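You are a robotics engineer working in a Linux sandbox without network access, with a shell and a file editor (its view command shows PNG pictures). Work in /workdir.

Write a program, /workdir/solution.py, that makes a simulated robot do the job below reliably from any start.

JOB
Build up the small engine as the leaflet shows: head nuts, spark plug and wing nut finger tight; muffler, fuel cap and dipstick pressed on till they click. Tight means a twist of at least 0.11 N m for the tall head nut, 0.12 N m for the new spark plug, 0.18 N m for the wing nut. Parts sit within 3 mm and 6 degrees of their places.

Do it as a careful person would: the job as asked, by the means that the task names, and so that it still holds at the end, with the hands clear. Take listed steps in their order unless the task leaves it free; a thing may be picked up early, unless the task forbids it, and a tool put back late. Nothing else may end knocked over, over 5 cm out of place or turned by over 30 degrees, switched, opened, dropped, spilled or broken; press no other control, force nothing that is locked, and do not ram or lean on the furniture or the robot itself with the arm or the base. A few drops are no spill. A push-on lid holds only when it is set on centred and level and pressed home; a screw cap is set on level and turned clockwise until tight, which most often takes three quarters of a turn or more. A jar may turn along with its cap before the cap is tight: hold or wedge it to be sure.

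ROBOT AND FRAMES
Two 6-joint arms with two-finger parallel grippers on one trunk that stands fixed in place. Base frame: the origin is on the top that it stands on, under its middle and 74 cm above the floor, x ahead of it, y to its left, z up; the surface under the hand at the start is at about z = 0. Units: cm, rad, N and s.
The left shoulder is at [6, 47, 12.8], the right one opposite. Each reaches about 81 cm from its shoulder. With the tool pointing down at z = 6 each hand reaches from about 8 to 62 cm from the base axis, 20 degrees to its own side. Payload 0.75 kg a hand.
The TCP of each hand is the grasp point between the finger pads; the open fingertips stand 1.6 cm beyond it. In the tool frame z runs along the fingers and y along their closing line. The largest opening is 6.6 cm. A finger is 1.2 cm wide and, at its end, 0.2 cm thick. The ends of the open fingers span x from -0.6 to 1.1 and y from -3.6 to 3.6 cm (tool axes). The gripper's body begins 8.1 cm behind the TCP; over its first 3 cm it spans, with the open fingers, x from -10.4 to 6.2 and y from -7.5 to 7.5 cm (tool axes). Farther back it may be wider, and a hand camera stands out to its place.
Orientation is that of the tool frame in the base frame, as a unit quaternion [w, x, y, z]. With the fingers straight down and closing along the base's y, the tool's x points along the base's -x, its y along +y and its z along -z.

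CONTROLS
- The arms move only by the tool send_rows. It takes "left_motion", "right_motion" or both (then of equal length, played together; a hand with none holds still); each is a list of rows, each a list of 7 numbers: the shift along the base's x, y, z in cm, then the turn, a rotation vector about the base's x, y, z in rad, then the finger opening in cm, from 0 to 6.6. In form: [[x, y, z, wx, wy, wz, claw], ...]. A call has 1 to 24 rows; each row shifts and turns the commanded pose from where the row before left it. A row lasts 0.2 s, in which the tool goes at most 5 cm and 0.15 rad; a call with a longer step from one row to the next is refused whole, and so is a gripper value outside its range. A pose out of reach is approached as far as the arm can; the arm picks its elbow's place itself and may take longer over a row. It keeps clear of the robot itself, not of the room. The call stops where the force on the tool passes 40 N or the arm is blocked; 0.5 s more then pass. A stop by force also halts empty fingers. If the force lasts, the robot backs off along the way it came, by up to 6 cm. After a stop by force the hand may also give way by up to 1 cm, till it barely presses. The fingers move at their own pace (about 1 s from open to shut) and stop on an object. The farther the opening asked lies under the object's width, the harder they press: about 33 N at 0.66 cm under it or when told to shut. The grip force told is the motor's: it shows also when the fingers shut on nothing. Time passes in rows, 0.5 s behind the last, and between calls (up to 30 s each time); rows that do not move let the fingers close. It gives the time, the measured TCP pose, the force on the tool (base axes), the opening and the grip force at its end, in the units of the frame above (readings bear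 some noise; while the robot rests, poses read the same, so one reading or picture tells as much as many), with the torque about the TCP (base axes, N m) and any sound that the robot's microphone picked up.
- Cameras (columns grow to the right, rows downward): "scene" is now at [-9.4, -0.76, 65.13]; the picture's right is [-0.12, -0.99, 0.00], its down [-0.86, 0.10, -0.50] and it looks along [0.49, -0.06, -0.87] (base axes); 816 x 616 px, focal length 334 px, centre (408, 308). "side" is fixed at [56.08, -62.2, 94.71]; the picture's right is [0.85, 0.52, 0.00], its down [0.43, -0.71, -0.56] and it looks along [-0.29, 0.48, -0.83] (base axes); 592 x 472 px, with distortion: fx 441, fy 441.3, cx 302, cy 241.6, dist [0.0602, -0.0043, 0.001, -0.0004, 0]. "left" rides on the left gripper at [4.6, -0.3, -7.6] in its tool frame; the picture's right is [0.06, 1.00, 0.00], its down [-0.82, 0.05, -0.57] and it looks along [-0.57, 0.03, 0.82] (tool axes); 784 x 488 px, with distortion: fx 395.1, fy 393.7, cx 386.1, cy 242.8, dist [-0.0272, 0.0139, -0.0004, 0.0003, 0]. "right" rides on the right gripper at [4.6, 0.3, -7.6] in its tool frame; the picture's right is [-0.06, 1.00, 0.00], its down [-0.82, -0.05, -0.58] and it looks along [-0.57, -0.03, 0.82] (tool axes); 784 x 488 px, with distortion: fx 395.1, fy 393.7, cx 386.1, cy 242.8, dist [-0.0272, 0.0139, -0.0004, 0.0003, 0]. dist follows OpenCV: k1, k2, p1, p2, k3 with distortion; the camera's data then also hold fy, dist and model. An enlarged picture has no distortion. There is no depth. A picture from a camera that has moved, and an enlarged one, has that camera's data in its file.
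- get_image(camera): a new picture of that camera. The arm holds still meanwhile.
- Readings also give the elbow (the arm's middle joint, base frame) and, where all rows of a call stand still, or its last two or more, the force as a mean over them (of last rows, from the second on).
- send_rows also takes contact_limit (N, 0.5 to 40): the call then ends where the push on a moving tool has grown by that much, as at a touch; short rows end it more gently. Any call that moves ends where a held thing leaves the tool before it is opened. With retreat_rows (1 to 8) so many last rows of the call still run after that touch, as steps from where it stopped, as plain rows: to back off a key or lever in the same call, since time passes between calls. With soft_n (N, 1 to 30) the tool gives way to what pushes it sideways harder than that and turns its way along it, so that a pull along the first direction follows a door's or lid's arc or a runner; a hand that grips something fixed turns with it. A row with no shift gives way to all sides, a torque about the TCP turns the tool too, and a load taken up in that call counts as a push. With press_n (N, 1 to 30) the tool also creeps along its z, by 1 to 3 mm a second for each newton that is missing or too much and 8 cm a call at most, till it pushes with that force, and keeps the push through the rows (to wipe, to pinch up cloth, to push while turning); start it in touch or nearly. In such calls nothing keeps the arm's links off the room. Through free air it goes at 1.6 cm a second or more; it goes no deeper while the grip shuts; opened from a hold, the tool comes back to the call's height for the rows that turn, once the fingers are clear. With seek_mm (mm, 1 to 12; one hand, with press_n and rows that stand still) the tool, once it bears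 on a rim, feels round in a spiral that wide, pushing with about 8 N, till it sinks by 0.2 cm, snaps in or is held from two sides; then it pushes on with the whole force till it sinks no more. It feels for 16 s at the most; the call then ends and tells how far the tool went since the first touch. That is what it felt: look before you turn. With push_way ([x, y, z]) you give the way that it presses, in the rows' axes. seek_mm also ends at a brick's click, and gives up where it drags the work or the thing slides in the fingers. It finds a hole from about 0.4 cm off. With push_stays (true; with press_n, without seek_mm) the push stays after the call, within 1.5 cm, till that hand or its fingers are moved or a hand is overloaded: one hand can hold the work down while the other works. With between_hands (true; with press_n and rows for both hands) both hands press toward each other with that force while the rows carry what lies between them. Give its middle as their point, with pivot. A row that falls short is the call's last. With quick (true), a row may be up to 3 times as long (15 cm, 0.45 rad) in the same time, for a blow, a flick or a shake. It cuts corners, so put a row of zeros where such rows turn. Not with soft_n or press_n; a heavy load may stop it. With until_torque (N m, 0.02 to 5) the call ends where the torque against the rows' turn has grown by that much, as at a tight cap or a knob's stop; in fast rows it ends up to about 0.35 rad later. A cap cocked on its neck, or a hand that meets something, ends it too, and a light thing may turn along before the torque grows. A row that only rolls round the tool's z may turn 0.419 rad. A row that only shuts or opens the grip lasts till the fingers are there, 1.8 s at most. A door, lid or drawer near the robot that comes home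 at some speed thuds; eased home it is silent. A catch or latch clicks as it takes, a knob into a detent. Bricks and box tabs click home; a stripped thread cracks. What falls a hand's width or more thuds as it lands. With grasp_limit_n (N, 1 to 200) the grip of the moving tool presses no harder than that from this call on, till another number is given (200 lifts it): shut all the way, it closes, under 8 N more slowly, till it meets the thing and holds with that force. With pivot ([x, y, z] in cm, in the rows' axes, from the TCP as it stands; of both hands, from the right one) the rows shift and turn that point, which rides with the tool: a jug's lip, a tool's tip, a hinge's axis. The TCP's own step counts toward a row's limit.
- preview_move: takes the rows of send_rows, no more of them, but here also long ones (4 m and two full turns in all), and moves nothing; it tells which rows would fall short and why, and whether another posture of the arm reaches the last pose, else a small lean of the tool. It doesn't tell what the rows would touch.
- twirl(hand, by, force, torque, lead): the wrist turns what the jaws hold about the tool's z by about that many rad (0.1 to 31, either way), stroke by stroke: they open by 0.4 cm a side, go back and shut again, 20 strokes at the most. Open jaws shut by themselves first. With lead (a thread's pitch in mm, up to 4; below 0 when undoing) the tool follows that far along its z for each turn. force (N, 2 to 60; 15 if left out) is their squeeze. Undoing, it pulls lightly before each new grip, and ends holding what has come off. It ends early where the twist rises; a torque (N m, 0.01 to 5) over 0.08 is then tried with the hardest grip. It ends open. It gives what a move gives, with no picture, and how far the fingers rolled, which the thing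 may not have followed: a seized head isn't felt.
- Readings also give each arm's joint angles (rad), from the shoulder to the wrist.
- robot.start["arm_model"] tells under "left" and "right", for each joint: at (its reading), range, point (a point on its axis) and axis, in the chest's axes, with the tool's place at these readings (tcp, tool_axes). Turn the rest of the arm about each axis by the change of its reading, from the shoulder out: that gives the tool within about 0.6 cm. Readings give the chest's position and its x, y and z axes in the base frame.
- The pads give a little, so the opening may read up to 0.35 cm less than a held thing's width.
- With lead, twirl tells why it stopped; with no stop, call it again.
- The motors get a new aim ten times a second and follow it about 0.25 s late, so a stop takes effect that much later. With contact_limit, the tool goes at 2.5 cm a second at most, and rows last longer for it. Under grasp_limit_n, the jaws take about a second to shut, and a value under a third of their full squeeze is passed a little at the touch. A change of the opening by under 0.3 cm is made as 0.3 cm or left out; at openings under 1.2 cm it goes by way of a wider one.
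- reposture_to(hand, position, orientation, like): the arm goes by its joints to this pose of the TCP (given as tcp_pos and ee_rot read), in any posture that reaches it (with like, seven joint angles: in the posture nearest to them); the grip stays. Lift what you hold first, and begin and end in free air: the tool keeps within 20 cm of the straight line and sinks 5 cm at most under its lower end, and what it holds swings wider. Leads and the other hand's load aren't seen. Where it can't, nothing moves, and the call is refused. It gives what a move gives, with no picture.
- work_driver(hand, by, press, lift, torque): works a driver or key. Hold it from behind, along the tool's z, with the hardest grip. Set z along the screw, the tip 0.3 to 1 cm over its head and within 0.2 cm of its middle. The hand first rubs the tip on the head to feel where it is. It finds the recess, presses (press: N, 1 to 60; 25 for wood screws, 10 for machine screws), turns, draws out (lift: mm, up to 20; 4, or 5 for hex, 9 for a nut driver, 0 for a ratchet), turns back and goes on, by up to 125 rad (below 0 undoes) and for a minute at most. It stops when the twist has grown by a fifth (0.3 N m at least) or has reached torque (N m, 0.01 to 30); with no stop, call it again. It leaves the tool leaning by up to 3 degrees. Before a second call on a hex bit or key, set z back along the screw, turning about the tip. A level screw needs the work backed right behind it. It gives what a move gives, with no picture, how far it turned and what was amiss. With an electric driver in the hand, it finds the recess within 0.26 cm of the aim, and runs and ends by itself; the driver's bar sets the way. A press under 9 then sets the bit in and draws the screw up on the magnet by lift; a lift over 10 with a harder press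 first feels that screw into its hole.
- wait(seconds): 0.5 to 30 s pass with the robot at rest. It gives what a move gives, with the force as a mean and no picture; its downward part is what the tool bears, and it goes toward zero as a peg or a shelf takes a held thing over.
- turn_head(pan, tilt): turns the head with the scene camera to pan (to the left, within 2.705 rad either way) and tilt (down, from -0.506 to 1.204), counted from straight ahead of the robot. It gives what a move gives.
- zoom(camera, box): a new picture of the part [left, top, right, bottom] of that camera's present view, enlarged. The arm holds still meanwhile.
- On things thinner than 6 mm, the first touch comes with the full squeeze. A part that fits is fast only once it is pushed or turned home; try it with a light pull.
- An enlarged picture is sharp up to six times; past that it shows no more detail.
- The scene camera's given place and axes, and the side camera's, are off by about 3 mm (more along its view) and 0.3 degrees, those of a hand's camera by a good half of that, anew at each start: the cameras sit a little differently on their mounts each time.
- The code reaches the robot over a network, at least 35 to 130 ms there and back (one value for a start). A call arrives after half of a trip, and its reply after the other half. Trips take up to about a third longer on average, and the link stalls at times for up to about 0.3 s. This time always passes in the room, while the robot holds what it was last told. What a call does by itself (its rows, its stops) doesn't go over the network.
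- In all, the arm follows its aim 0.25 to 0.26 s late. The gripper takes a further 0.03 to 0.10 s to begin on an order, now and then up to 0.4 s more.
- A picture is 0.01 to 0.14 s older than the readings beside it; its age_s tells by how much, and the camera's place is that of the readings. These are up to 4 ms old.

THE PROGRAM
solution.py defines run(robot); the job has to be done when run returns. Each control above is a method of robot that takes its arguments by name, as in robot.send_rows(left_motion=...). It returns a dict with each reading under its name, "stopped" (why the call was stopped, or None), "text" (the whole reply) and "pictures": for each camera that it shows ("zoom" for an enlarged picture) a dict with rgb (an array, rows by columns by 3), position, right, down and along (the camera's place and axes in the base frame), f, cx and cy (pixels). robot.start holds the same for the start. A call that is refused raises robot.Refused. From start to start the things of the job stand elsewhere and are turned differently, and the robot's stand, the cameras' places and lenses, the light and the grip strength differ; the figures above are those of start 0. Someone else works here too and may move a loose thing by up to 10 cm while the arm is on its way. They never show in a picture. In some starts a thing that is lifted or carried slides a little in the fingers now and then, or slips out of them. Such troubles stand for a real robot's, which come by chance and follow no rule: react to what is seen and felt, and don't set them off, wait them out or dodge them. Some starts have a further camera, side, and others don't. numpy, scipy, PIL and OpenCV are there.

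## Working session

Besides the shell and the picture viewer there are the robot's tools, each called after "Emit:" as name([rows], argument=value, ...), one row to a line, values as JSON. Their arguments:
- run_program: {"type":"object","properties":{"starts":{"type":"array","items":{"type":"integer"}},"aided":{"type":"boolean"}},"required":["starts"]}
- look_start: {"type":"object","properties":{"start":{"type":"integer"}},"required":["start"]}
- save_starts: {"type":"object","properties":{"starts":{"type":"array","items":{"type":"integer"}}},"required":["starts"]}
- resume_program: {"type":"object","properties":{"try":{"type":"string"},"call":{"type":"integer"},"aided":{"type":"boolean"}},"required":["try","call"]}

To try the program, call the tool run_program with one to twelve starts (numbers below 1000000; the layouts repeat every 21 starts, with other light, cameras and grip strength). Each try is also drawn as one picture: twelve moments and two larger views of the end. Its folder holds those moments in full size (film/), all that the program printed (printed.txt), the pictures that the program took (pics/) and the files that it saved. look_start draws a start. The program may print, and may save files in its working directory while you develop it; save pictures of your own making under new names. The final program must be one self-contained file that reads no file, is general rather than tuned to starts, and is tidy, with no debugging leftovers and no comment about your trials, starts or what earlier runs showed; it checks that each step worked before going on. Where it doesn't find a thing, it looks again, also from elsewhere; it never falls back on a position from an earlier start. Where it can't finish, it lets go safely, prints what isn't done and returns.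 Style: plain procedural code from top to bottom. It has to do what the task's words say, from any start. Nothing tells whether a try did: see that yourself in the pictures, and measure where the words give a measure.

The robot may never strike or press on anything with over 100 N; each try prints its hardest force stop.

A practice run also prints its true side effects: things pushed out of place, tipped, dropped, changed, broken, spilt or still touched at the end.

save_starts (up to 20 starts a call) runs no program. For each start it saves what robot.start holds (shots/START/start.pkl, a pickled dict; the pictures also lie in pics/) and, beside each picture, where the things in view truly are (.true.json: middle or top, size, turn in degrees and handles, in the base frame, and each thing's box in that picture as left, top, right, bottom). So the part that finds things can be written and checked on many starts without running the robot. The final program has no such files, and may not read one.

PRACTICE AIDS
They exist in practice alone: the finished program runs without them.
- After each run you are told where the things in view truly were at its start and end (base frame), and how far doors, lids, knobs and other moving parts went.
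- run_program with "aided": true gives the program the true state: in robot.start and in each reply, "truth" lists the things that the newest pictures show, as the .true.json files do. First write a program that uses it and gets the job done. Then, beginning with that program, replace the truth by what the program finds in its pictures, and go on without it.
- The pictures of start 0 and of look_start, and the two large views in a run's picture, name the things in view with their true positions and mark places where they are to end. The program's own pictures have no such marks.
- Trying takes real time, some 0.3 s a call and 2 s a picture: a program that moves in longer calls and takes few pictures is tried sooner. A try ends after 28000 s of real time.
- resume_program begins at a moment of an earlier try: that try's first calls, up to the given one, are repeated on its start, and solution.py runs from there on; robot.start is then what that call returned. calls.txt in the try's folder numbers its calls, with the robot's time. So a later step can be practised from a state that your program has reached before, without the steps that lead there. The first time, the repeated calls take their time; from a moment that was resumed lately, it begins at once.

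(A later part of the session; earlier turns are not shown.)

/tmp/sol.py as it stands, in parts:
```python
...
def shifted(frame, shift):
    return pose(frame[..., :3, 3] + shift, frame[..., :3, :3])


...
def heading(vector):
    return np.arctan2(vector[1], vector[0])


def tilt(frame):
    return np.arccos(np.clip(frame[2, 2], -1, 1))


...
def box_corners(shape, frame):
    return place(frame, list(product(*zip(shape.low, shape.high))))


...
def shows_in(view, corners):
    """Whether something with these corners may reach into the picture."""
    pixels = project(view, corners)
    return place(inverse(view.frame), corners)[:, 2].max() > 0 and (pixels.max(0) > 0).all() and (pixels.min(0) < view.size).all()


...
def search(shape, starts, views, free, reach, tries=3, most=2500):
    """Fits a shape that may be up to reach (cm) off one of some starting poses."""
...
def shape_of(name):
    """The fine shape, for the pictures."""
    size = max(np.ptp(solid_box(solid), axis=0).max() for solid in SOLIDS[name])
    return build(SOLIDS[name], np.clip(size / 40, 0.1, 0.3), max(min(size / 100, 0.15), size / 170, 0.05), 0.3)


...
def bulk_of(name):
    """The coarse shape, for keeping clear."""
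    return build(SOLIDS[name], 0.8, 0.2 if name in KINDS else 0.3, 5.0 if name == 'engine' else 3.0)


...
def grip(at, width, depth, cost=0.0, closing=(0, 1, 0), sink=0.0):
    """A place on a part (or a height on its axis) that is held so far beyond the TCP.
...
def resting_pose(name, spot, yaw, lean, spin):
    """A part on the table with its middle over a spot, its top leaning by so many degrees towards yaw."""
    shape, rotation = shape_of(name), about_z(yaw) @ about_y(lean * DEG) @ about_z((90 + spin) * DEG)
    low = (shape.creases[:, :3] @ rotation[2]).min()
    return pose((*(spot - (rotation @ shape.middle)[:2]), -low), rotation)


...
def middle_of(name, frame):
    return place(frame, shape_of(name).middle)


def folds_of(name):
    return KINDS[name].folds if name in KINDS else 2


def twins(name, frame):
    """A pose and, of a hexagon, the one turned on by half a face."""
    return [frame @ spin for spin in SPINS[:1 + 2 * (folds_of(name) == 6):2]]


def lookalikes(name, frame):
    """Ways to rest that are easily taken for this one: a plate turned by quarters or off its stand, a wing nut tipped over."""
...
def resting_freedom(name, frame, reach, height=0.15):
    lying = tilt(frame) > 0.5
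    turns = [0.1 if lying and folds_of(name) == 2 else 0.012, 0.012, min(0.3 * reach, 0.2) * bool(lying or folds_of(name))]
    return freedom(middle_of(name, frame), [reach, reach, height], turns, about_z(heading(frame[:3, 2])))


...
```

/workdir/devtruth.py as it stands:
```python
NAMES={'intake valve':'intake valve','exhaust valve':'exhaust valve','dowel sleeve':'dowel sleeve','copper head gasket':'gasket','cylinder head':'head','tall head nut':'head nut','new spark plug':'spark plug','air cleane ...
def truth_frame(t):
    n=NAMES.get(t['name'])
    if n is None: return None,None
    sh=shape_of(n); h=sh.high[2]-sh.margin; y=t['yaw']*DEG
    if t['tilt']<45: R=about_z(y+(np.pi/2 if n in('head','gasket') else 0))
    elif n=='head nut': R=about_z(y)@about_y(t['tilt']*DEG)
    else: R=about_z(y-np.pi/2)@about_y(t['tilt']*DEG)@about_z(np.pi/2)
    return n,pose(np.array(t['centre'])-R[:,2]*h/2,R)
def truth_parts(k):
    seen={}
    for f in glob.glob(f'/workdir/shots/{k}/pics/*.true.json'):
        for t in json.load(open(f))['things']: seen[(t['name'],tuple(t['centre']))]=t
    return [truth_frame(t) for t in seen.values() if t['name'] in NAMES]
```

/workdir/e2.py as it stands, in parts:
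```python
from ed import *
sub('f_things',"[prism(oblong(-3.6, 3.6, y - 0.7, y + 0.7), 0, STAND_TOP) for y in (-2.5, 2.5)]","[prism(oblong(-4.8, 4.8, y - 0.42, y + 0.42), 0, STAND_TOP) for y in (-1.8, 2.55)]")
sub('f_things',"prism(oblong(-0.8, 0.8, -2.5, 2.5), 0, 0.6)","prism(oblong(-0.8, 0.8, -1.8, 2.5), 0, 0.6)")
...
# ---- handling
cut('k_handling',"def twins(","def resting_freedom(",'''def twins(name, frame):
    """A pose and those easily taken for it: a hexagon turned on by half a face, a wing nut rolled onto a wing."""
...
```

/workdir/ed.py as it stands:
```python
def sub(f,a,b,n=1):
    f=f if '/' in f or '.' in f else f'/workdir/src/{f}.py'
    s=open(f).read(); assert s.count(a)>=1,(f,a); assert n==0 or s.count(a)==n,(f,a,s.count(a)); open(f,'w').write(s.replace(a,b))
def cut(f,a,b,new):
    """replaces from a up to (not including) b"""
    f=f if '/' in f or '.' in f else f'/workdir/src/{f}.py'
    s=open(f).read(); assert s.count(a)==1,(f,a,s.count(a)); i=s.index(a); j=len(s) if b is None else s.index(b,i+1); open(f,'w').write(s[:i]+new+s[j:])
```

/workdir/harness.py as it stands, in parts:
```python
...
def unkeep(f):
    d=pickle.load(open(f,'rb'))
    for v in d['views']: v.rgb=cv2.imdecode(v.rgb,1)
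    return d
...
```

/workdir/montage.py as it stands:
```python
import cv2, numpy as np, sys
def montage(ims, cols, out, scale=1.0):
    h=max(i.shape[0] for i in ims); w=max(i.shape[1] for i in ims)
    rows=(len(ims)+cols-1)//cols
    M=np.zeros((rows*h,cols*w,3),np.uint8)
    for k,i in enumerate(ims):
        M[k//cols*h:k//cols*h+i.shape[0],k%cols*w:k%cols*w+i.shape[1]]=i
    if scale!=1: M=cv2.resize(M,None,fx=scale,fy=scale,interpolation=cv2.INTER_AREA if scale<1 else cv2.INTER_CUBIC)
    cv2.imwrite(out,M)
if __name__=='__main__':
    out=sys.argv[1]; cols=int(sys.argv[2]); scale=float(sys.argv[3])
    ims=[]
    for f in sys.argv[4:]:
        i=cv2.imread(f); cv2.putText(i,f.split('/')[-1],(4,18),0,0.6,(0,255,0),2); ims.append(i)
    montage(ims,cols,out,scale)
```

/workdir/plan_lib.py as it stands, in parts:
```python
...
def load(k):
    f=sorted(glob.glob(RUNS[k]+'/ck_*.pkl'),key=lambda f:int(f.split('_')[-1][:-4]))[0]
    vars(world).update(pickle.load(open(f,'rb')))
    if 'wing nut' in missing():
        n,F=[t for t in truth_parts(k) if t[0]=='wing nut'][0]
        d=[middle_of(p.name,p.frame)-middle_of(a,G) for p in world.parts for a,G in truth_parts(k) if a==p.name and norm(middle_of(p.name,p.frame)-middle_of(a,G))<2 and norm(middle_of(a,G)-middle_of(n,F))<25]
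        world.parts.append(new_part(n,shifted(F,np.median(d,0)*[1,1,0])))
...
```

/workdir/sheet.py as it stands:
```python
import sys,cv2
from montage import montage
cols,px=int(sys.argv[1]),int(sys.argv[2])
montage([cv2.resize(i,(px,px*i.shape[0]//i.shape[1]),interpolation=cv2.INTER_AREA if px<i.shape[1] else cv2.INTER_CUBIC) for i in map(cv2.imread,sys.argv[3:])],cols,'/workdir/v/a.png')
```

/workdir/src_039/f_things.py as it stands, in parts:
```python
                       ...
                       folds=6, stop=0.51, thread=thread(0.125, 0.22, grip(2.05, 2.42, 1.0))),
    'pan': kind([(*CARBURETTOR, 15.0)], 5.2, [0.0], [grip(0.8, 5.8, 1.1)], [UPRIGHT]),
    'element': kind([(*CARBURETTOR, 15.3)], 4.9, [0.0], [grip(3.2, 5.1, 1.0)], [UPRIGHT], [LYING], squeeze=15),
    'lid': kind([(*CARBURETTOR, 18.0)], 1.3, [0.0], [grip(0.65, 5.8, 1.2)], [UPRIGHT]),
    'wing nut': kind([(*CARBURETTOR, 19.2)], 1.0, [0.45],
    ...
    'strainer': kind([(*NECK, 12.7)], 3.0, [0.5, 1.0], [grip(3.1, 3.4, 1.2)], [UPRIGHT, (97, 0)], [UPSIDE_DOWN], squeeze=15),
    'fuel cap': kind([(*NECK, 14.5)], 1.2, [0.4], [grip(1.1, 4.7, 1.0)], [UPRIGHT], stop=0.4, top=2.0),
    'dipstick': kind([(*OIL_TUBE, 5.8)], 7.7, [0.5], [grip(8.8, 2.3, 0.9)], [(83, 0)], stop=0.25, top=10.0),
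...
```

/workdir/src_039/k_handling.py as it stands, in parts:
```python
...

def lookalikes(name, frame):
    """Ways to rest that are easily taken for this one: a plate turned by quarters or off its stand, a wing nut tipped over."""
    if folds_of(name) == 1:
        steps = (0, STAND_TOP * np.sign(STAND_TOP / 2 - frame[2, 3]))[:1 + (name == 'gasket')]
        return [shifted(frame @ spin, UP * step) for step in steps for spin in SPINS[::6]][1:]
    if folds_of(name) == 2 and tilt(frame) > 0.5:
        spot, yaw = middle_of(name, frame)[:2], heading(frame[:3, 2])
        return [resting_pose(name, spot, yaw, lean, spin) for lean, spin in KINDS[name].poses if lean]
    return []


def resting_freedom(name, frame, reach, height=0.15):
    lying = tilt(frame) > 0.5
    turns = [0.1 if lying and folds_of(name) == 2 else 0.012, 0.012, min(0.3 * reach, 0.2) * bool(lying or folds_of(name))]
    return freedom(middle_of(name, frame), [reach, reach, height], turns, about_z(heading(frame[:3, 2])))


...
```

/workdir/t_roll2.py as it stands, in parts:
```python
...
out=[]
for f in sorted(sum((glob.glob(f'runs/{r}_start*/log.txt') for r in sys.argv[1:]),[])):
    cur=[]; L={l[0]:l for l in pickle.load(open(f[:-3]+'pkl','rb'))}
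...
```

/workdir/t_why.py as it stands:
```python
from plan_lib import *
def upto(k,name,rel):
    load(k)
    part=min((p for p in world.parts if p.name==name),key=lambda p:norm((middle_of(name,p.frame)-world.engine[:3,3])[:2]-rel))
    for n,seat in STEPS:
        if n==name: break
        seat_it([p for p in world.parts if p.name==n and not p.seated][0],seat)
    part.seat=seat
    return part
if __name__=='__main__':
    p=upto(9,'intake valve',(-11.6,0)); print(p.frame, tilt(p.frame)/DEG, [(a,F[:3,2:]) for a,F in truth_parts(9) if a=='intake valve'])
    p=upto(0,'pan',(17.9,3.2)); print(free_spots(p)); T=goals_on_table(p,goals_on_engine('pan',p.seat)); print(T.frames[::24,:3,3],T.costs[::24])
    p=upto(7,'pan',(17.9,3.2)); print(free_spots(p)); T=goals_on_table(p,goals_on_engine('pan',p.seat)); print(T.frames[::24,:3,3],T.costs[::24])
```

View /workdir/v/a.png

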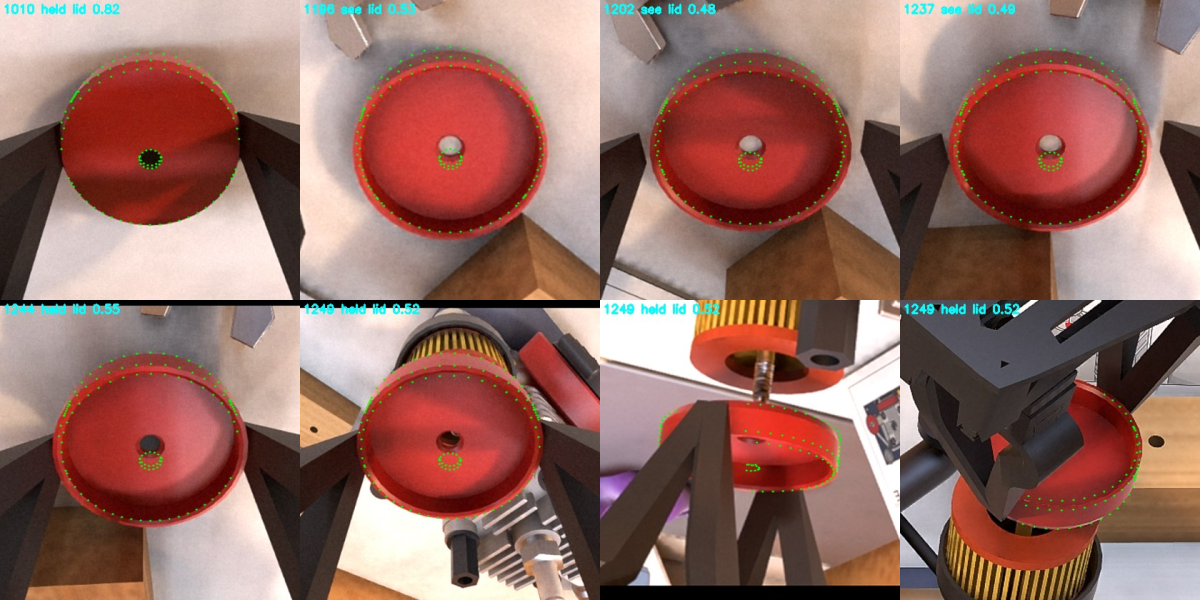

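```bash
cd /workdir; grep -c "left the tool" runs/03[4-9]*/log.txt | tr '\n' ' ' | sed 's/runs\///g; s/\/log.txt//g'; echo; cat > t_slip.py <<'F'
import glob,pickle,sys,numpy as np
for f in sorted(sum((glob.glob(f'runs/{r}_start*/log.pkl') for r in sys.argv[1:]),[])):
    L=pickle.load(open(f,'rb'))
    for i,(n,name,k,r) in enumerate(L):
        if 'left the tool' in str(r.get('stopped')):
            h='left' if 'left hand' in r['stopped'] else 'right'
            p=[l[3] for l in L[:i] if h+'_tcp_pos' in l[3]][-1]
            rows=np.array(k.get(h+'_motion',[[0]*7]))
            print(f[5:-8],n,r['stopped'][8:18],'of',len(rows),'from',np.round(p[h+'_tcp_pos']),'w',p[h+'_gripper_width'],'g',p[h+'_grasp_force'],'to',np.round(r[h+'_tcp_pos']),'w',r[h+'_gripper_width'],r.get('heard'))
F
python3 t_slip.py 034 035 036 037 039
```

```text
034_start1:0 034_start2:0 034_start4:0 034_start5:0 034_start8:1 034_start9:0 035_start0:0 035_start7:0 036_start0:0 036_start1:1 036_start3:0 036_start4:1 036_start6:1 036_start7:0 036_start8:0 037_start10:0 037_start11:2 037_start12:0 037_start13:1 037_start14:0 037_start15:0 037_start16:0 038_start14:0 039_start17:1 039_start18:1 039_start19:2 039_start20:5 039_start23:1 039_start26:1 039_start32:0 
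034_start8 1181 in row 1 ( of 1 from [ 29. -17.  22.] w 1.72 g 4.6 to [ 29. -17.  22.] w 1.68 None
036_start1 886 in row 5 ( of 16 from [ 23. -21.   3.] w 5.68 g 32.7 to [ 23. -21.  11.] w 0.0 None
036_start4 1045 in row 1 ( of 1 from [29. -3. 22.] w 1.74 g 3.2 to [29. -3. 21.] w 1.72 None
036_start6 1031 in row 1 ( of 1 from [24. -8. 22.] w 1.67 g 2.8 to [24. -8. 22.] w 1.65 None
037_start11 702 in row 5 ( of 6 from [ 40. -11.   4.] w 1.4 g 32.4 to [ 37. -19.   5.] w 0.0 None
037_start11 842 in row 3 ( of 3 from [ 38. -15.   3.] w 1.62 g 32.8 to [ 36. -20.   5.] w 0.0 None
037_start13 642 in row 4 ( of 24 from [ 21. -42.   3.] w 1.43 g 26.2 to [ 25. -40.   5.] w 0.0 None
039_start17 1077 in row 1 ( of 1 from [29. -9. 21.] w 1.72 g 6.6 to [30. -9. 21.] w 1.34 None
039_start18 1069 in row 1 ( of 1 from [29. -8. 21.] w 1.68 g 6.3 to [29. -8. 21.] w 1.68 None
039_start19 846 in row 6 ( of 14 from [ 27. -23.   3.] w 5.67 g 27.4 to [ 27. -12.  16.] w 0.0 None
039_start19 875 in row 5 ( of 21 from [ 30. -17.   3.] w 5.69 g 27.1 to [ 29. -18.  15.] w 0.0 None
039_start20 370 in row 24  of 24 from [ 11. -20.   5.] w 4.94 g 31.5 to [27. -3. 25.] w 0.0 None
039_start20 857 in row 8 ( of 24 from [ 34. -21.   3.] w 1.6 g 33.1 to [ 30. -25.  10.] w 0.0 None
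039_start20 1140 in row 5 ( of 16 from [ 27. -20.   3.] w 5.62 g 32.5 to [ 32. -26.  12.] w 0.0 None
039_start20 1299 in row 1 ( of 1 from [ 24. -13.  22.] w 1.69 g 4.3 to [ 24. -13.  22.] w 1.66 None
039_start20 1300 (right han of 1 from [ 24. -13.  22.] w 1.66 g 4.2 to [ 24. -13.  22.] w 1.63 None
039_start23 1011 in row 8 ( of 19 from [ 32. -49.   3.] w 5.66 g 24.4 to [ 38. -32.  13.] w 0.0 None
039_start26 408 in row 9 ( of 24 from [14. -1.  5.] w 4.92 g 31.9 to [17. -1. 16.] w 0.0 None
```

```bash
cd /workdir; export SKIP='engine \|^    \|^  File\|preview\|checkpoint\|blob'; W=170 ./lg 039_start20 325 440 | grep -v "found with" | head -70; echo; W=170 ./lg 039_start17 605 650 | head -30
```

```text
[325|429s] plan head at [11.5 -19.5 0.] 0.46 right lean 15 [0. -0.08 2.75] [1.2 -0.2 2.5 0.3 0.7 -0.9] [1.2 0.4 1.2 -0.2 1.5 1.2]
[329|443s] part head 0.74 n 952 off [-0.08 0.1 -0.] [0. -0.2 -0.1]
[337|450s] settle 7 calls [-0.05 0.07 -0.03] 0.17
[338|450s] part head 0.73 n 1771 off [-0.08 0.12 -0.01] [0.1 -0.2 -0.1]
[340|453s] settle 1 calls [0.03 -0.02 -0.03] 0.08
[341|453s] part head 0.71 n 2541 off [-0.09 0.11 -0.03] [0.2 -0.2 -0.1]
[343|458s] settle 1 calls [0.01 -0. 0.74] 0.29
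[344|462s] fingers (0,) w=0.0 g=13.9 F=[-0.7, -1.9, 1.1] M=[0.05, -0.09, 0.02]
[345|464s] TROUBLE the fingers do not get down to the head ['bring:246', 'take:176']
[347|470s] STEP head
[348|470s] plan head at [11.4 -19.4 0.] 0.62 right lean 7 [0. -0.08 2.75] [1.4 0. 2.2 -0.1 1. -0.4] [1.1 0.5 0.9 0.1 1.8 1.1]
[350|474s] part head 0.76 n 824 off [-0.18 -0.17 -0.03] [-0.3 0.1 -0.4]
[352|476s] settle 1 calls [0.01 0.03 -0.01] 0.37
[353|476s] part head 0.76 n 1626 off [-0.19 -0.16 -0.04] [-0.2 0. -0.5]
[358|482s] settle 4 calls [-0. -0.05 0.01] 0.08
[359|482s] part head 0.75 n 2415 off [-0.2 -0.15 -0.05] [-0.2 0. -0.5]
[364|488s] settle 4 calls [0.02 -0.04 0.02] 0.16
[365|489s] fingers (0,) w=4.96 g=2.4 F=[-2.0, -4.3, 0.7] M=[0.14, -0.12, -0.07]
[367|492s] fingers (0,) w=4.94 g=31.4 F=[1.1, -0.6, 1.2] M=[-0.08, 0.41, 0.06]
[369|493s] held head 0.74 (0.74/0.73) n 737 off [-0.04 -0.05 -0.] [0.2 -0. -0.1] w=4.94
[370|493s] ! send_rows stopped=stopped in row 24 (right hand): the held thing left the tool; the commanded pose is now the measured one
[371|500s] TROUBLE the arm was held up ['bring:247', 'lower_into:193', 'travel:264']
[372|504s] STEP head

[606|926s] seated head nut -0.03 0.61 n 556 at [0.04 -0.01 0.03] tilt 0.1
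[606|926s] truth []
[606|926s] STEP head nut
[606|926s] plan head nut at [50.3 -2. 1.1] inf
[606|926s] plan head nut at [50.3 -2. 1.1] 3.21 right lean 114 [0. 0. 1.9] [0.8 1. 0.7 -0.2 1.2 1.] [1.4 0.4 1.8 -0.2 1.2 2.2]
[609|940s] part head nut 0.73 n 194 off [-0.01 -0.05 0.06] [-0.2 -0.4 -0.3]
[614|946s] settle 4 calls [0.07 -0.05 -0.] 0.24
[615|946s] part head nut 0.46 n 385 off [0.08 -0.11 -0.17] [-0. -0. -0.2]
[617|948s] settle 1 calls [-0.02 -0.03 -0.04] 0.22
[618|948s] part head nut 0.40 n 568 off [0.14 -0.11 -0.24] [-0.2 -0.3 -0.6]
[626|955s] settle 7 calls [0.12 0.1 1.01] 0.71
[626|955s] TROUBLE the fingers do not get down to the head nut ['bring:243', 'take:176']
[628|962s] STEP head nut
[628|962s] plan head nut at [50.4 -2.1 1.1] inf
[628|962s] plan head nut at [50.4 -2.1 1.1] 3.41 right lean 108 [0. 0. 1.9] [0.8 1. 0.7 -0.1 1.2 1.2] [1.2 0.3 1.9 0.2 1.1 -2.5]
[630|970s] part head nut 0.73 n 196 off [-0.11 -0.16 0.05] [0.3 -0.3 3.1]
[638|978s] settle 7 calls [-0.02 0.14 0.09] 0.48
[639|978s] part head nut 0.69 n 390 off [-0.08 -0.15 -0.02] [0.4 -0. 3.2]
[643|982s] settle 3 calls [0.02 0.01 -0.03] 0.1
[644|982s] part head nut 0.70 n 582 off [-0.09 -0.15 0.01] [0.2 -0.4 3.1]
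```

```bash
cd /workdir; export SKIP='engine \|^    \|^  File\|preview\|checkpoint\|blob'; W=170 ./lg 039_start20 372 500 | grep -v "settle" | head -40; rm -f v/a.png; python3 sheet.py 4 300 $(ls runs/039_start20/ov/0{329,338,341,359}_*) $(ls runs/039_start17/ov/0{609,615,618,644}_*)
```

```text
[372|504s] STEP head
[396|504s] found with scene missing ['head']
[407|532s] found with right missing ['head']
[419|541s] found with right missing ['head']
[427|547s] found with right missing ['head']
[434|551s] found with right missing ['head']
[442|556s] found with left missing ['head']
[450|562s] found with right missing ['head']
[460|570s] found with left missing ['head']
[471|577s] found with right missing ['head']
[480|583s] found with right missing ['head']
[491|588s] found with right missing ['head']
[491|588s] survey: dipstick[42 -30] spark plug[42 -25] muffler[22 33] element[6 -10] pan[27 -45] fuel cap[2 33] lid[26 -20] strainer[34 39] head nut[16 -28] head nut[22 -
[496|594s] seated head 2.53 0.40 n 2778 at [-0.23 -0.18 2.53] tilt 1.6
[500|598s] seated head 2.54 0.39 n 2744 at [-0.22 -0.21 2.55] tilt 1.6
[500|598s] plan head at [26.6 -2.8 18.7] 0.39 right lean 8 [0. -0.08 2.75] [1.2 0.4 1. -0.1 1.6 1.1] [1.2 0.4 1.1 -0.1 1.6 1.2]
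```

View /workdir/v/a.png

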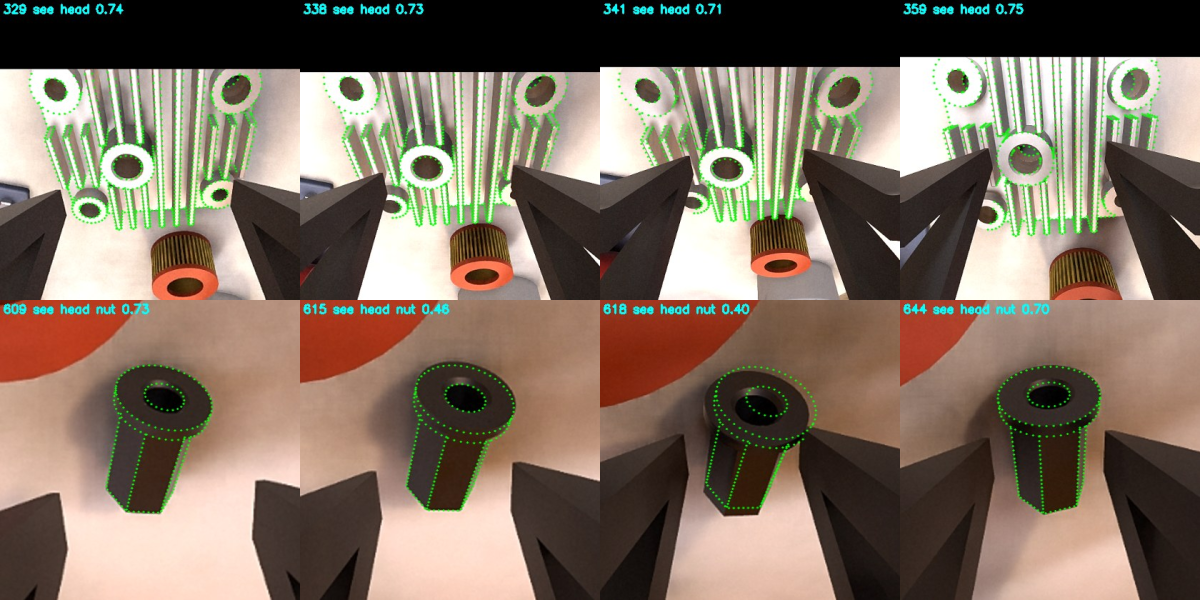

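```bash
cd /workdir; export SKIP='engine \|^    \|^  File\|preview\|checkpoint\|blob'; W=170 ./lg 039_start18 165 240 | grep -v "found with" | head -36; echo; W=170 ./lg 039_start32 215 262 | head -24;  echo; W=170 ./lg 039_start32 1075 1110 | head -24; rm -f v/a.png; python3 sheet.py 5 240 $(ls runs/039_start18/ov/01{7,8}*dowel* runs/039_start18/ov/0{19,20}*dowel* | head -10) $(ls runs/039_start32/ov/02{2,3,4}*valve* | tail -5)
```

```text
[165|289s] settle 0 calls [0.06 0.02 0.06] 0.1
[166|290s] fingers (0,) w=1.08 g=32.3 F=[-5.5, 1.0, 0.8] M=[0.05, -0.19, 0.06]
[168|291s] held dowel sleeve 0.56 (0.46/0.56) n 71 off [-0.16 -0.03 -0.02] [0.9 -11.8 0.] w=1.08
[173|299s] held dowel sleeve 0.37 (0.37/0.63) n 112 off [-0. -0.01 0.01] [-0.2 -0.2 -0.] w=1.08
[174|300s] settle 1 calls [0.08 0.07 0.02] 0.22
[177|300s] held dowel sleeve 0.36 (0.36/0.54) n 109 off [-0.01 0.03 -0.02] [0.1 0.8 0.] w=1.08
[178|302s] settle 1 calls [-0.05 -0.02 0.] 0.22
[179|303s] over seat [-0.03 -0.02 3.51] w=1.08 g=32.9 F=[6.3, -13.1, 3.7] M=[0.01, 0.0, -0.02]
[179|303s] over seat [-0.03 -0.02 3.51] w=1.08 g=32.9 F=[6.3, -13.1, 3.7] M=[0.01, 0.0, -0.02]
[180|306s] over seat [-0.02 0.24 2.5] w=1.08 g=33.2 F=[3.6, -5.0, 18.3] M=[0.17, 0.25, -0.11]
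[185|311s] settle 5 calls [0.01 0.04 2.16] 0.13
[185|311s] over seat [0.03 0.04 2.56] w=1.06 g=32.6 F=[7.2, -13.6, 5.4] M=[0.22, 0.18, -0.06]
[189|312s] held dowel sleeve 0.29 (0.29/0.30) n 112 off [0.01 -0.07 -0.01] [0.1 0.4 0.] w=1.06
[189|312s] TROUBLE the dowel sleeve is not in the hand ['bring:247', 'lower_into:197', '<lambda>:48', 'sight_held:88']
[193|330s] fingers (2.16,) w=2.16 g=0.0 F=[2.0, -0.8, -0.9] M=[0.08, -0.01, 0.04]
[196|338s] STEP dowel sleeve
[198|338s] plan dowel sleeve at [6.5 31.3 -0.] 1.32 left lean 0 [0. 0. 0.85] [-1.6 -0.4 2.7 -0. 0.8 -0.] [-1.1 0.4 1.2 0. 1.5 -0.]
[198|338s] plan dowel sleeve at [44.5 40.5 0.] 1.20 left lean 0 [0. 0. 0.85] [-0.2 0.3 1.9 0. 0.9 -0.] [-1.1 0.4 1.2 0. 1.5 -0.]
[198|338s] plan dowel sleeve at [44.5 40.5 0.] 1.20 left lean 0 [0. 0. 0.85] [-0.2 0.3 1.9 0. 0.9 -0.] [-1.1 0.4 1.2 0. 1.5 -0.]
[200|344s] part dowel sleeve False 0.26 n 72 off [-1.15 -0.16 -0.02] [0. 0. -0.]
[202|344s] TROUBLE the dowel sleeve is not where it was ['bring:246', 'take:156', 'doubt:24']
[203|347s] STEP dowel sleeve
[205|347s] plan dowel sleeve at [6.5 31.3 -0.] 1.32 left lean 0 [0. 0. 0.85] [-1.6 -0.4 2.7 -0. 0.8 -0.] [-1.1 0.4 1.2 0. 1.5 -0.]
[205|347s] plan dowel sleeve at [42.4 40.4 0.5] 3.18 left lean 45 [0. 0. 0.85] [-0.1 0.8 1.3 -0.1 1.9 -0.1] [-1.3 0. 1.9 0.8 0.8 -1.2]
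[207|347s] plan dowel sleeve at [6.5 31.3 -0.] 1.32 left lean 0 [0. 0. 0.85] [-1.6 -0.4 2.7 -0. 0.8 -0.] [-1.1 0.4 1.2 0. 1.5 -0.]
[209|353s] part dowel sleeve 0.74 n 97 off [0.31 0.48 -0.1] [0.4 0. -0.]
[210|355s] settle 0 calls [0.02 -0.05 0.07] 0.32
[211|355s] part dowel sleeve 0.71 n 201 off [0.31 0.44 -0.18] [0.1 0. -0.]
[213|357s] settle 1 calls [0. 0.02 -0.04] 0.05
[214|357s] part dowel sleeve 0.71 n 310 off [0.32 0.51 0.02] [0.4 0.6 -0.]
[215|358s] settle 0 calls [0.02 -0. -0.01] 0.29
[216|359s] fingers (0,) w=1.07 g=33.2 F=[-3.2, -3.0, 0.3] M=[0.18, -0.07, 0.06]
[218|360s] held dowel sleeve 0.74 (0.74/0.76) n 71 off [0.01 -0.04 -0.04] [-0.8 0.5 0.] w=1.07
[223|368s] held dowel sleeve 0.62 (0.62/0.62) n 111 off [-0.05 0.02 0.15] [-0.5 0.7 -0.] w=1.07
[225|370s] settle 2 calls [-0.06 0.02 -0.09] 0.2
[228|370s] held dowel sleeve 0.63 (0.63/0.64) n 118 off [0.01 0.01 0.04] [0.6 0.5 -0.] w=1.07

[215|325s] held intake valve 0.69 (0.69/0.68) n 320 off [-0.03 0.02 0.03] [-0.2 -0.3 -0.2] w=0.45
[220|331s] settle 5 calls [-0.02 0.03 -0.05] 0.14
[221|332s] over seat [-0.12 0.04 5.09] w=0.45 g=32.7 F=[2.0, -1.1, 3.9] M=[0.13, 0.01, 0.0]
[221|332s] over seat [-0.12 0.04 5.09] w=0.45 g=32.7 F=[2.0, -1.1, 3.9] M=[0.13, 0.01, 0.0]
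[222|333s] over seat [-0.12 0.07 4.12] w=0.45 g=32.5 F=[1.8, -1.1, 3.4] M=[0.1, 0.08, -0.03]
[222|333s] over seat [-0.12 0.07 4.12] w=0.45 g=32.5 F=[1.8, -1.1, 3.4] M=[0.1, 0.08, -0.03]
[223|335s] fingers (3.15,) w=3.14 g=0.1 F=[5.3, -4.4, 1.1] M=[0.06, 0.05, -0.03]
[227|337s] seated intake valve -0.06 0.67 n 167 at [-0.01 -0.01 -0.09] tilt 0.5
[227|337s] truth []
[227|337s] STEP exhaust valve
[227|337s] plan exhaust valve at [38.1 -23.9 0.2] 2.21 right lean 38 [0. 0. 3.7] [1. 0.2 2.4 -1.5 0.7 -0.8] [1.2 0.3 1.5 -0.5 0.9 0.9]
[231|349s] part exhaust valve 0.79 n 157 off [-0.25 0.2 -0.16] [0. 0. 0.4]
[233|352s] settle 1 calls [0.05 -0.01 -0.05] 0.18
[234|352s] part exhaust valve 0.80 n 280 off [-0.27 0.19 -0.15] [0. -0.4 0.4]
[235|353s] settle 0 calls [0.04 0.01 0.02] 0.21
[236|353s] part exhaust valve 0.79 n 409 off [-0.27 0.18 -0.15] [0. -0.5 0.4]
[237|354s] settle 0 calls [0.08 -0.06 -0.01] 0.26
[238|356s] fingers (0,) w=0.45 g=33.0 F=[-2.5, -1.6, 0.4] M=[0.01, -0.02, -0.13]
[240|357s] held exhaust valve 0.31 (0.31/0.85) n 42 off [-0. 0.05 0.02] [0.3 -1.3 -0.2] w=0.16
[240|357s] TROUBLE the exhaust valve is not in the hand ['bring:246', 'take:182', '<lambda>:48', 'sight_held:88']
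[242|365s] STEP exhaust valve

[1076|1569s] seated lid 0.0 0.70 n 370 at [0.11 0.01 -0.04] tilt 0.4
[1076|1569s] truth []
[1076|1569s] STEP wing nut
[1076|1569s] plan wing nut at [32.9 -10.3 0.8] inf
[1076|1569s] plan wing nut at [32.9 -10.3 0.8] 6.08 right lean 86 [0. 0.45 0.46] [0.7 0.4 1.8 0.7 0.9 1.5] [0.7 0.1 2.4 1.1 0.3 2.7]
[1080|1586s] part wing nut 0.71 n 208 off [-0. 0.17 -0.28] [1.5 0.6 0.]
[1083|1590s] settle 2 calls [0.03 -0.01 0.02] 0.33
[1084|1590s] part wing nut 0.69 n 381 off [-0.01 0.2 -0.34] [-0.5 -0.1 -0.1]
[1087|1593s] settle 2 calls [0. -0. 0.08] 0.3
[1088|1593s] part wing nut 0.70 n 558 off [-0.02 0.21 -0.36] [-1.3 -0.1 0.1]
[1091|1597s] settle 2 calls [0.05 -0.01 0.04] 0.2
[1092|1599s] fingers (0,) w=0.86 g=32.9 F=[2.4, 1.6, 0.4] M=[-0.06, 0.05, 0.02]
[1094|1600s] held wing nut 0.83 (0.83/0.80) n 74 off [0.13 -0.1 0.07] [1.6 -0.1 -3.6] w=0.86
[1096|1606s] ! send_rows right hand out of reach, approached as far as the arm can=row 20 (row 20: joint 6 at its end (1 is at the shoulder); short by 1.1 cm and 0.017 ra
[1097|1611s] TROUBLE the arm was held up ['bring:244', 'put_down:227', 'travel:264']
[1102|1628s] fingers (1.93,) w=1.95 g=0.0 F=[0.5, 6.3, -0.6] M=[-0.12, 0.09, 0.02]
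[1105|1638s] STEP wing nut
[1105|1638s] plan wing nut at [15.3 -0.4 1.1] 3.93 right lean 97 [0. 0. 1.25] [1.5 0.6 1.4 -0.3 1.3 2.2] [1.5 0.4 1.9 -1.7 1.6 -0.8]
[1108|1645s] part wing nut 0.64 n 229 off [-0.29 -0.17 0.17] [-0. -0.2 0.3]
[1109|1647s] settle 0 calls [-0.04 0.08 -0.] 0.28
[1110|1647s] part wing nut 0.64 n 461 off [-0.18 -0.26 -0.01] [-0.2 0.2 0.6]ls: cannot access 'runs/039_start18/ov/019*dowel*': No such file or directory
```

View /workdir/v/a.png

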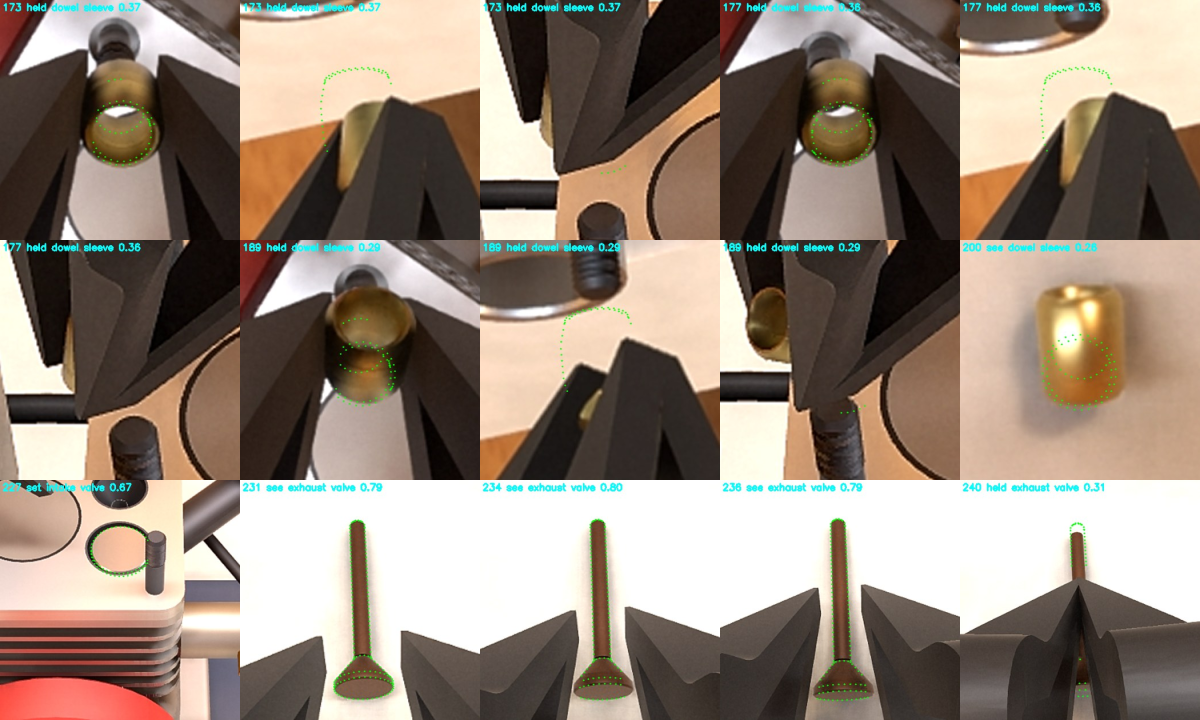

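```bash
cd /workdir; cat t_see.py | head -30; cat plan_lib.py; cat t_plan.py | head -30; ls runs/03[6-9]*/views | grep -c see_; du -sh runs; df -h /workdir | tail -1
```

```text
from t_why import *
k=int(sys.argv[1]); name=sys.argv[2]; rel=tuple(map(float,sys.argv[3:5]))
p=upto(k,name,rel); print(p.frame.round(2), world.engine[:3,3])
s=pickle.load(open(f'shots/{k}/start.pkl','rb'))
ims=[]
for cam in s['pictures']:
    v=make_view(s['pictures'][cam]); m=middle_of(name,p.frame)
    if in_picture(v,project(v,m)): ims.append(draw(v,[],crop=(m,9,450),label=cam))
montage(ims,3,'v/a.png')
from dev import *
RUNS={int(d.split('start')[1]):d for d in sorted(glob.glob('/workdir/runs/02[89]_start*')+glob.glob('/workdir/runs/03[01]_start*'))}
import dev
def cb(hand,joints,op):
    tool=forward(hand,joints); b=place(tool,hand_balls(3.0)[:,:3]); r=norm(b[...,:2]-SHOULDER[hand][:2],axis=-1)-hand_balls(3.0)[:,3]
    return norm(place(tool,[(0,3.2,-4),(0,-3.2,-4)])-SHOULDER[hand]*[1,1,0],axis=-1).min()>15.5
dev.clears_base=cb
def load(k):
    f=sorted(glob.glob(RUNS[k]+'/ck_*.pkl'),key=lambda f:int(f.split('_')[-1][:-4]))[0]
    vars(world).update(pickle.load(open(f,'rb')))
    if 'wing nut' in missing():
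        n,F=[t for t in truth_parts(k) if t[0]=='wing nut'][0]
        d=[middle_of(p.name,p.frame)-middle_of(a,G) for p in world.parts for a,G in truth_parts(k) if a==p.name and norm(middle_of(p.name,p.frame)-middle_of(a,G))<2 and norm(middle_of(a,G)-middle_of(n,F))<25]
        world.parts.append(new_part(n,shifted(F,np.median(d,0)*[1,1,0])))
STEPS=[(name,seat) for name,kind in KINDS.items() for seat in kind.seats]
def seat_it(part,seat): part.seat,part.seated,part.frame=seat,True,world.engine@seat
def why(part,more=()):
    obs=things([part])
    for hand in HANDS:
        bests=[]; n=0
        for g in [*grasps_of(part.name),*more]:
            P=pick_options(part,hand,g,pick_frames(part)@g.tool); ok=np.isfinite(P.costs); n+=ok.sum()
            if ok.any():
                r=arm_room(hand,P.joints[ok].reshape(-1,6),open_width(g),obs).reshape(ok.sum(),-1); i=r.min(1).argmax()
                bests.append((r[i].min(),g,P.joints[ok][i,r[i].argmin()],r[i].argmin(),P.costs[ok][i],P.joints[ok][i]))
        for r,g,q,st,c,Q in sorted(bests,key=lambda b:-b[0])[:3]:
            e,w,T=arm_links(hand,q); B=hand_balls(open_width(g)); rows=[]
            for o in [None]+obs:
                rr=room_around(place(T,B[:,:3])[:,None],B[:,3:],[o] if o else []); i=rr.argmin()
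                if o is None: base=rr[i]
                fr=room_around((w+(e-w)*np.linspace(0,.6,6)[:,None])[None],3.5,[o] if o else [])[0]
                if rr[i]<.3 and (o is None or rr[i]<base): rows.append((o[0] if o else 'post',round(rr[i],2),B[i,:3].round(1).tolist()))
                if fr<.3: rows.append((o[0] if o else 'post','forearm',round(fr,2)))
            print('     ',hand,n,'reachable; room',round(r,2),'cost',round(c,2),'stage',st,'tilt',round(180-tilt(T)/DEG),'grip',g.at,'base',cb(hand,Q,3),q,*rows)
def upto(k,name):
    load(k)
    for n,seat in STEPS:
        ps=[p for p in world.parts if p.name==n and not p.seated]
        if n==name: ps[0].seat=seat; return ps[0]
        seat_it(ps[0],seat)
from plan_lib import *
for k in map(int,sys.argv[1:]):
    load(k); print('start',k,'engine',world.engine[:2,3].round(1),flush=True)
    for name,seat in STEPS:
        t=time.time(); goals=goals_on_engine(name,seat); ps=[p for p in world.parts if p.name==name and not p.seated]
        plan,part=min(((plan_move(p,goals),p) for p in ps),key=lambda o:o[0].cost); part.seat=seat
        if plan.cost>4.0:
            first=plan_move(part,goals_on_table(part,goals),odd_grasps(part)); m=middle_of(name,part.frame)
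            print(f'  {name} at {m[:2].round(1)} rel {(m-world.engine[:3,3])[:2].round(1)} direct {plan.cost:.1f} via {first.cost:.1f} ({time.time()-t:.0f}s)',flush=True)
        seat_it(part,seat)
1379
16G	runs
/dev/vda        252G   18G   64G  22% /
```

```bash
cd /workdir; python3 - <<'F'
from ed import *
sub('f_things',"[grip(0.8, 5.8, 1.1)], [UPRIGHT]),","[grip(0.8, 5.8, 1.1)], [UPRIGHT], [UPSIDE_DOWN]),")
sub('f_things',"[grip(0.65, 5.8, 1.2)], [UPRIGHT]),","[grip(0.65, 5.8, 1.2)], [UPRIGHT], [UPSIDE_DOWN]),")
sub('f_things',"[grip(1.1, 4.7, 1.0)], [UPRIGHT], stop","[grip(1.1, 4.7, 1.0)], [UPRIGHT], [UPSIDE_DOWN], stop")
cut('k_handling','def lookalikes','def resting_freedom','''def lookalikes(name, frame):
    """Ways to rest that are easily taken for this one: a plate turned by quarters or off its stand, a part tipped or turned over."""
    spot = middle_of(name, frame)[:2]
    if folds_of(name) == 1:
        steps = (0, STAND_TOP * np.sign(STAND_TOP / 2 - frame[2, 3]))[:1 + (name == 'gasket')]
        return [shifted(frame @ spin, UP * step) for step in steps for spin in SPINS[::6]][1:]
    if folds_of(name) == 2 and tilt(frame) > 0.5:
        return [resting_pose(name, spot, heading(frame[:3, 2]), lean, spin) for lean, spin in KINDS[name].poses if lean]
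    if abs(frame[2, 2]) > 0.9 and {UPRIGHT, UPSIDE_DOWN} <= set(KINDS[name].poses):
        return [resting_pose(name, spot, heading(frame[:3, 1]), 180 * (frame[2, 2] > 0), 0)]
    return []


''')
F
cat > t_flip.py <<'F'
from dev import *
import random
fs=sorted(f for f in glob.glob('runs/03[679]_*/views/*_see_*') if any(n in f for n in sys.argv[1].split(',')))
world.parts=[]; world.furniture={}
for f in fs:
    d=unkeep(f); name=d['name']
    if len(d['views'])!=1: continue
    for v in d['views']: v.things=[(bulk_of(n),F) for n,F in d['things'] if norm(F[:3,3]-d['frame'][:3,3])>1e-6 and norm(F[:3,3]-d['start'][:3,3])>1e-6 and shows_in(v,box_corners(shape_of(n),F))]
    if d['start'][2,3]>8: continue
    L=[d['start']]+lookalikes(name,d['start'])
    if len(L)<2: continue
    R=[search(shape_of(name),twins(name,F),d['views'],resting_freedom(name,F,.9),1.5) for F in L]
    old=int(np.argmax([r.score*(r.count>.5*R[0].count)+.03*(r is R[0]) for r in R])); new=int(np.argmax([(r.score-.35+.03*(r is R[0]))*r.count for r in R]))
    print(f[5:].replace('/views',''),round(tilt(L[0])/DEG),*[f'{r.score:.2f}/{r.count}' for r in R],'old',old,'new',new,'<<<'*(old!=new or new>0))
F
python3 t_flip.py pan,lid,fuel_cap > /tmp/o1 & python3 t_flip.py strainer,head_nut,muffler > /tmp/o2; wait; awk 'NR%3==0 || /<<</' /tmp/o1 | sed 's/_see_/ /; s/.pkl//' | cut -c1-90; wc -l /tmp/o2;  awk 'NR%5==0 || /<<</' /tmp/o2 | sed 's/_see_/ /; s/.pkl//'| cut -c1-90
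```

```text
036_start0/1120 fuel_cap 0 0.86/48 0.35/144 old 0 new 0 
036_start1/0975 lid 1 0.82/136 0.34/171 old 0 new 0 
036_start3/0904 lid 1 0.81/137 0.36/172 old 0 new 0 
036_start4/0890 lid 1 0.81/136 0.32/172 old 0 new 0 
036_start6/0891 lid 1 0.85/126 0.32/162 old 0 new 0 
036_start7/0953 lid 1 0.80/133 0.33/172 old 0 new 0 
036_start8/0938 lid 1 0.82/136 0.34/170 old 0 new 0 
037_start10/0827 pan 0 0.79/172 0.81/76 old 0 new 0 
037_start12/0828 pan 0 0.80/169 0.52/89 old 0 new 0 
037_start13/0852 pan 0 0.78/172 0.74/76 old 0 new 0 
037_start14/0862 pan 0 0.80/196 0.51/87 old 0 new 0 
037_start15/0904 pan 0 0.77/170 0.56/80 old 0 new 0 
037_start16/0974 pan 0 0.76/169 0.56/106 old 0 new 0 
039_start17/0856 pan 0 0.83/168 0.69/91 old 0 new 0 
039_start18/0826 pan 0 0.73/193 0.70/110 old 0 new 0 
039_start19/0831 pan 0 0.78/169 0.68/86 old 0 new 0 
039_start19/0966 lid 1 0.83/122 0.30/170 old 0 new 0 
039_start20/1126 lid 1 0.85/126 0.46/174 old 0 new 0 
039_start23/0903 pan 0 0.82/171 0.47/87 old 0 new 0 
039_start23/1196 lid 0 0.53/143 0.68/193 old 1 new 1 <<<
039_start23/1210 lid 1 0.61/143 0.70/192 old 1 new 1 <<<
039_start23/1227 lid 1 0.59/143 0.66/192 old 1 new 1 <<<
039_start26/1037 lid 0 0.75/136 0.30/171 old 0 new 0 
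039_start32/1047 lid 1 0.84/135 0.37/170 old 0 new 0 
22 /tmp/o2
036_start6/1042 strainer 1 0.80/164 0.19/192 old 0 new 0 
037_start11/0421 head_nut 1 0.22/181 0.26/121 old 1 new 1 <<<
037_start11/0426 head_nut 1 0.41/159 0.37/136 old 0 new 0 
037_start11/0685 head_nut 1 0.18/211 0.28/169 old 1 new 1 <<<
037_start15/1131 strainer 2 0.81/169 0.23/206 old 0 new 0 
039_start20/1314 strainer 1 0.80/176 0.27/232 old 0 new 0 
```

```bash
cd /workdir; cat > t_held.py <<'F'
from dev import *
fs=sorted(glob.glob('runs/03[679]_*/views/*_held_*'))
import re
for f in fs:
    run,n=f.split('/')[1],int(f.split('/')[-1][:4])
    for l in open(f'runs/{run}/log.txt'):
        if l.startswith(f'[{n}|') and ' held ' in l and 'score' in l:
            a,b,c=map(float,re.search(r'score ([\d.]+) \(([\d.]+)/([\d.]+)\)',l).groups())
            if c>a+.1 and a<.55: print(run,l.strip()[:130])
F
python3 t_flip.py gasket,see_head.,wing_nut > /tmp/o1 & python3 t_held.py > /tmp/o2; wait; wc -l /tmp/o1; grep '<<<' /tmp/o1 | sed 's/_see_/ /; s/.pkl//' | cut -c1-150; cat /tmp/o2
```

```text
74 /tmp/o1
036_start1/1013 wing_nut 91 0.66/174 0.61/191 0.68/185 0.44/251 0.68/176 old 0 new 2 <<<
037_start12/0937 wing_nut 94 0.60/260 0.73/256 0.72/262 0.38/243 0.72/262 old 1 new 4 <<<
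036_start1 [953|1255s]   held element score 0.51 (0.51/0.68) n 457 off [ 0.02 -0.02 -0.1 ] [ 0.2  0.  -0. ] w=4.88
036_start1 [958|1258s]   held element score 0.53 (0.53/0.67) n 456 off [0.   0.07 0.04] [-1.3  0.   0.2] w=4.86
036_start3 [887|1198s]   held element score 0.54 (0.54/0.66) n 441 off [-0.03 -0.02  0.01] [-0.  -0.2  0. ] w=4.93
036_start6 [874|1225s]   held element score 0.53 (0.53/0.68) n 466 off [ 0.   -0.03 -0.1 ] [ 0.3 -0.3 -0. ] w=4.88
036_start6 [879|1227s]   held element score 0.52 (0.52/0.65) n 464 off [-0.    0.03  0.01] [-0.8 -0.3 -0. ] w=4.88
036_start7 [937|1251s]   held element score 0.53 (0.53/0.64) n 432 off [ 0.02 -0.1  -0.07] [ 0.3  0.1 -0.1] w=4.96
036_start7 [941|1253s]   held element score 0.53 (0.53/0.64) n 434 off [-0.02  0.    0.04] [ 0. -0. -0.] w=4.96
037_start10 [887|1204s]   held element score 0.50 (0.50/0.66) n 458 off [-0.02  0.04 -0.16] [-0.4 -0.1  0. ] w=4.9
037_start13 [1306|1720s]   held muffler score 0.50 (0.50/0.64) n 168 off [-0.    0.05 -0.  ] [ 0.2  0.9 -0.1] w=4.09
037_start14 [172|262s]   held dowel sleeve score 0.54 (0.54/0.67) n 81 off [-0.04 -0.04 -0.02] [ 0.1 -0.3 -0. ] w=1.07
037_start14 [246|345s]   held gasket score 0.37 (0.37/0.84) n 94 off [-0.01 -0.02  0.1 ] [1.8 0.2 0.6] w=0.0
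037_start14 [920|1353s]   held element score 0.53 (0.53/0.64) n 464 off [ 0.02 -0.03 -0.15] [-0.5 -0.2  0. ] w=4.86
037_start14 [928|1359s]   held element score 0.53 (0.53/0.65) n 471 off [ 0.01 -0.01  0.  ] [ 0.9  0.3 -0. ] w=4.86
037_start14 [1230|1760s]   held dipstick score 0.54 (0.54/0.66) n 49 off [ 0.01  0.01 -0.03] [ 0.1 -0.1  0.1] w=2.15
037_start15 [957|1384s]   held element score 0.54 (0.54/0.65) n 449 off [-0.   -0.03  0.01] [ 0.3 -0.2 -0. ] w=4.88
039_start17 [655|991s]   held head nut score 0.54 (0.53/0.70) n 133 off [-0.02 -0.1  -0.05] [-0.4 -0.6 -1.1] w=1.43
039_start18 [173|299s]   held dowel sleeve score 0.37 (0.37/0.63) n 112 off [-0.   -0.01  0.01] [-0.2 -0.2 -0. ] w=1.08
039_start18 [177|300s]   held dowel sleeve score 0.36 (0.36/0.54) n 109 off [-0.01  0.03 -0.02] [0.1 0.8 0. ] w=1.08
039_start19 [952|1364s]   held element score 0.53 (0.53/0.64) n 449 off [ 0.05 -0.07 -0.11] [ 0.5 -0.6 -0.1] w=4.88
039_start20 [1113|1434s]   held element score 0.53 (0.53/0.64) n 451 off [-0.02 -0.   -0.05] [-0.2 -0.4 -0. ] w=4.9
039_start20 [1337|1723s]   held strainer score 0.51 (0.51/0.65) n 386 off [0.04 0.04 0.06] [-2.5  2.7 -0. ] w=3.25
039_start23 [975|1368s]   held element score 0.53 (0.53/0.68) n 467 off [ 0.02 -0.02 -0.11] [ 0.2 -0.  -0. ] w=4.9
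039_start23 [980|1370s]   held element score 0.54 (0.54/0.67) n 468 off [ 0.02 -0.01  0.02] [-0.   0.1 -0. ] w=4.9
039_start26 [284|380s]   held dowel sleeve score 0.51 (0.51/0.64) n 86 off [ 0.01 -0.09 -0.  ] [-0.2  1.5 -0. ] w=1.08
039_start32 [240|357s]   held exhaust valve score 0.31 (0.31/0.85) n 42 off [-0.    0.05  0.02] [ 0.3 -1.3 -0.2] w=0.16
```

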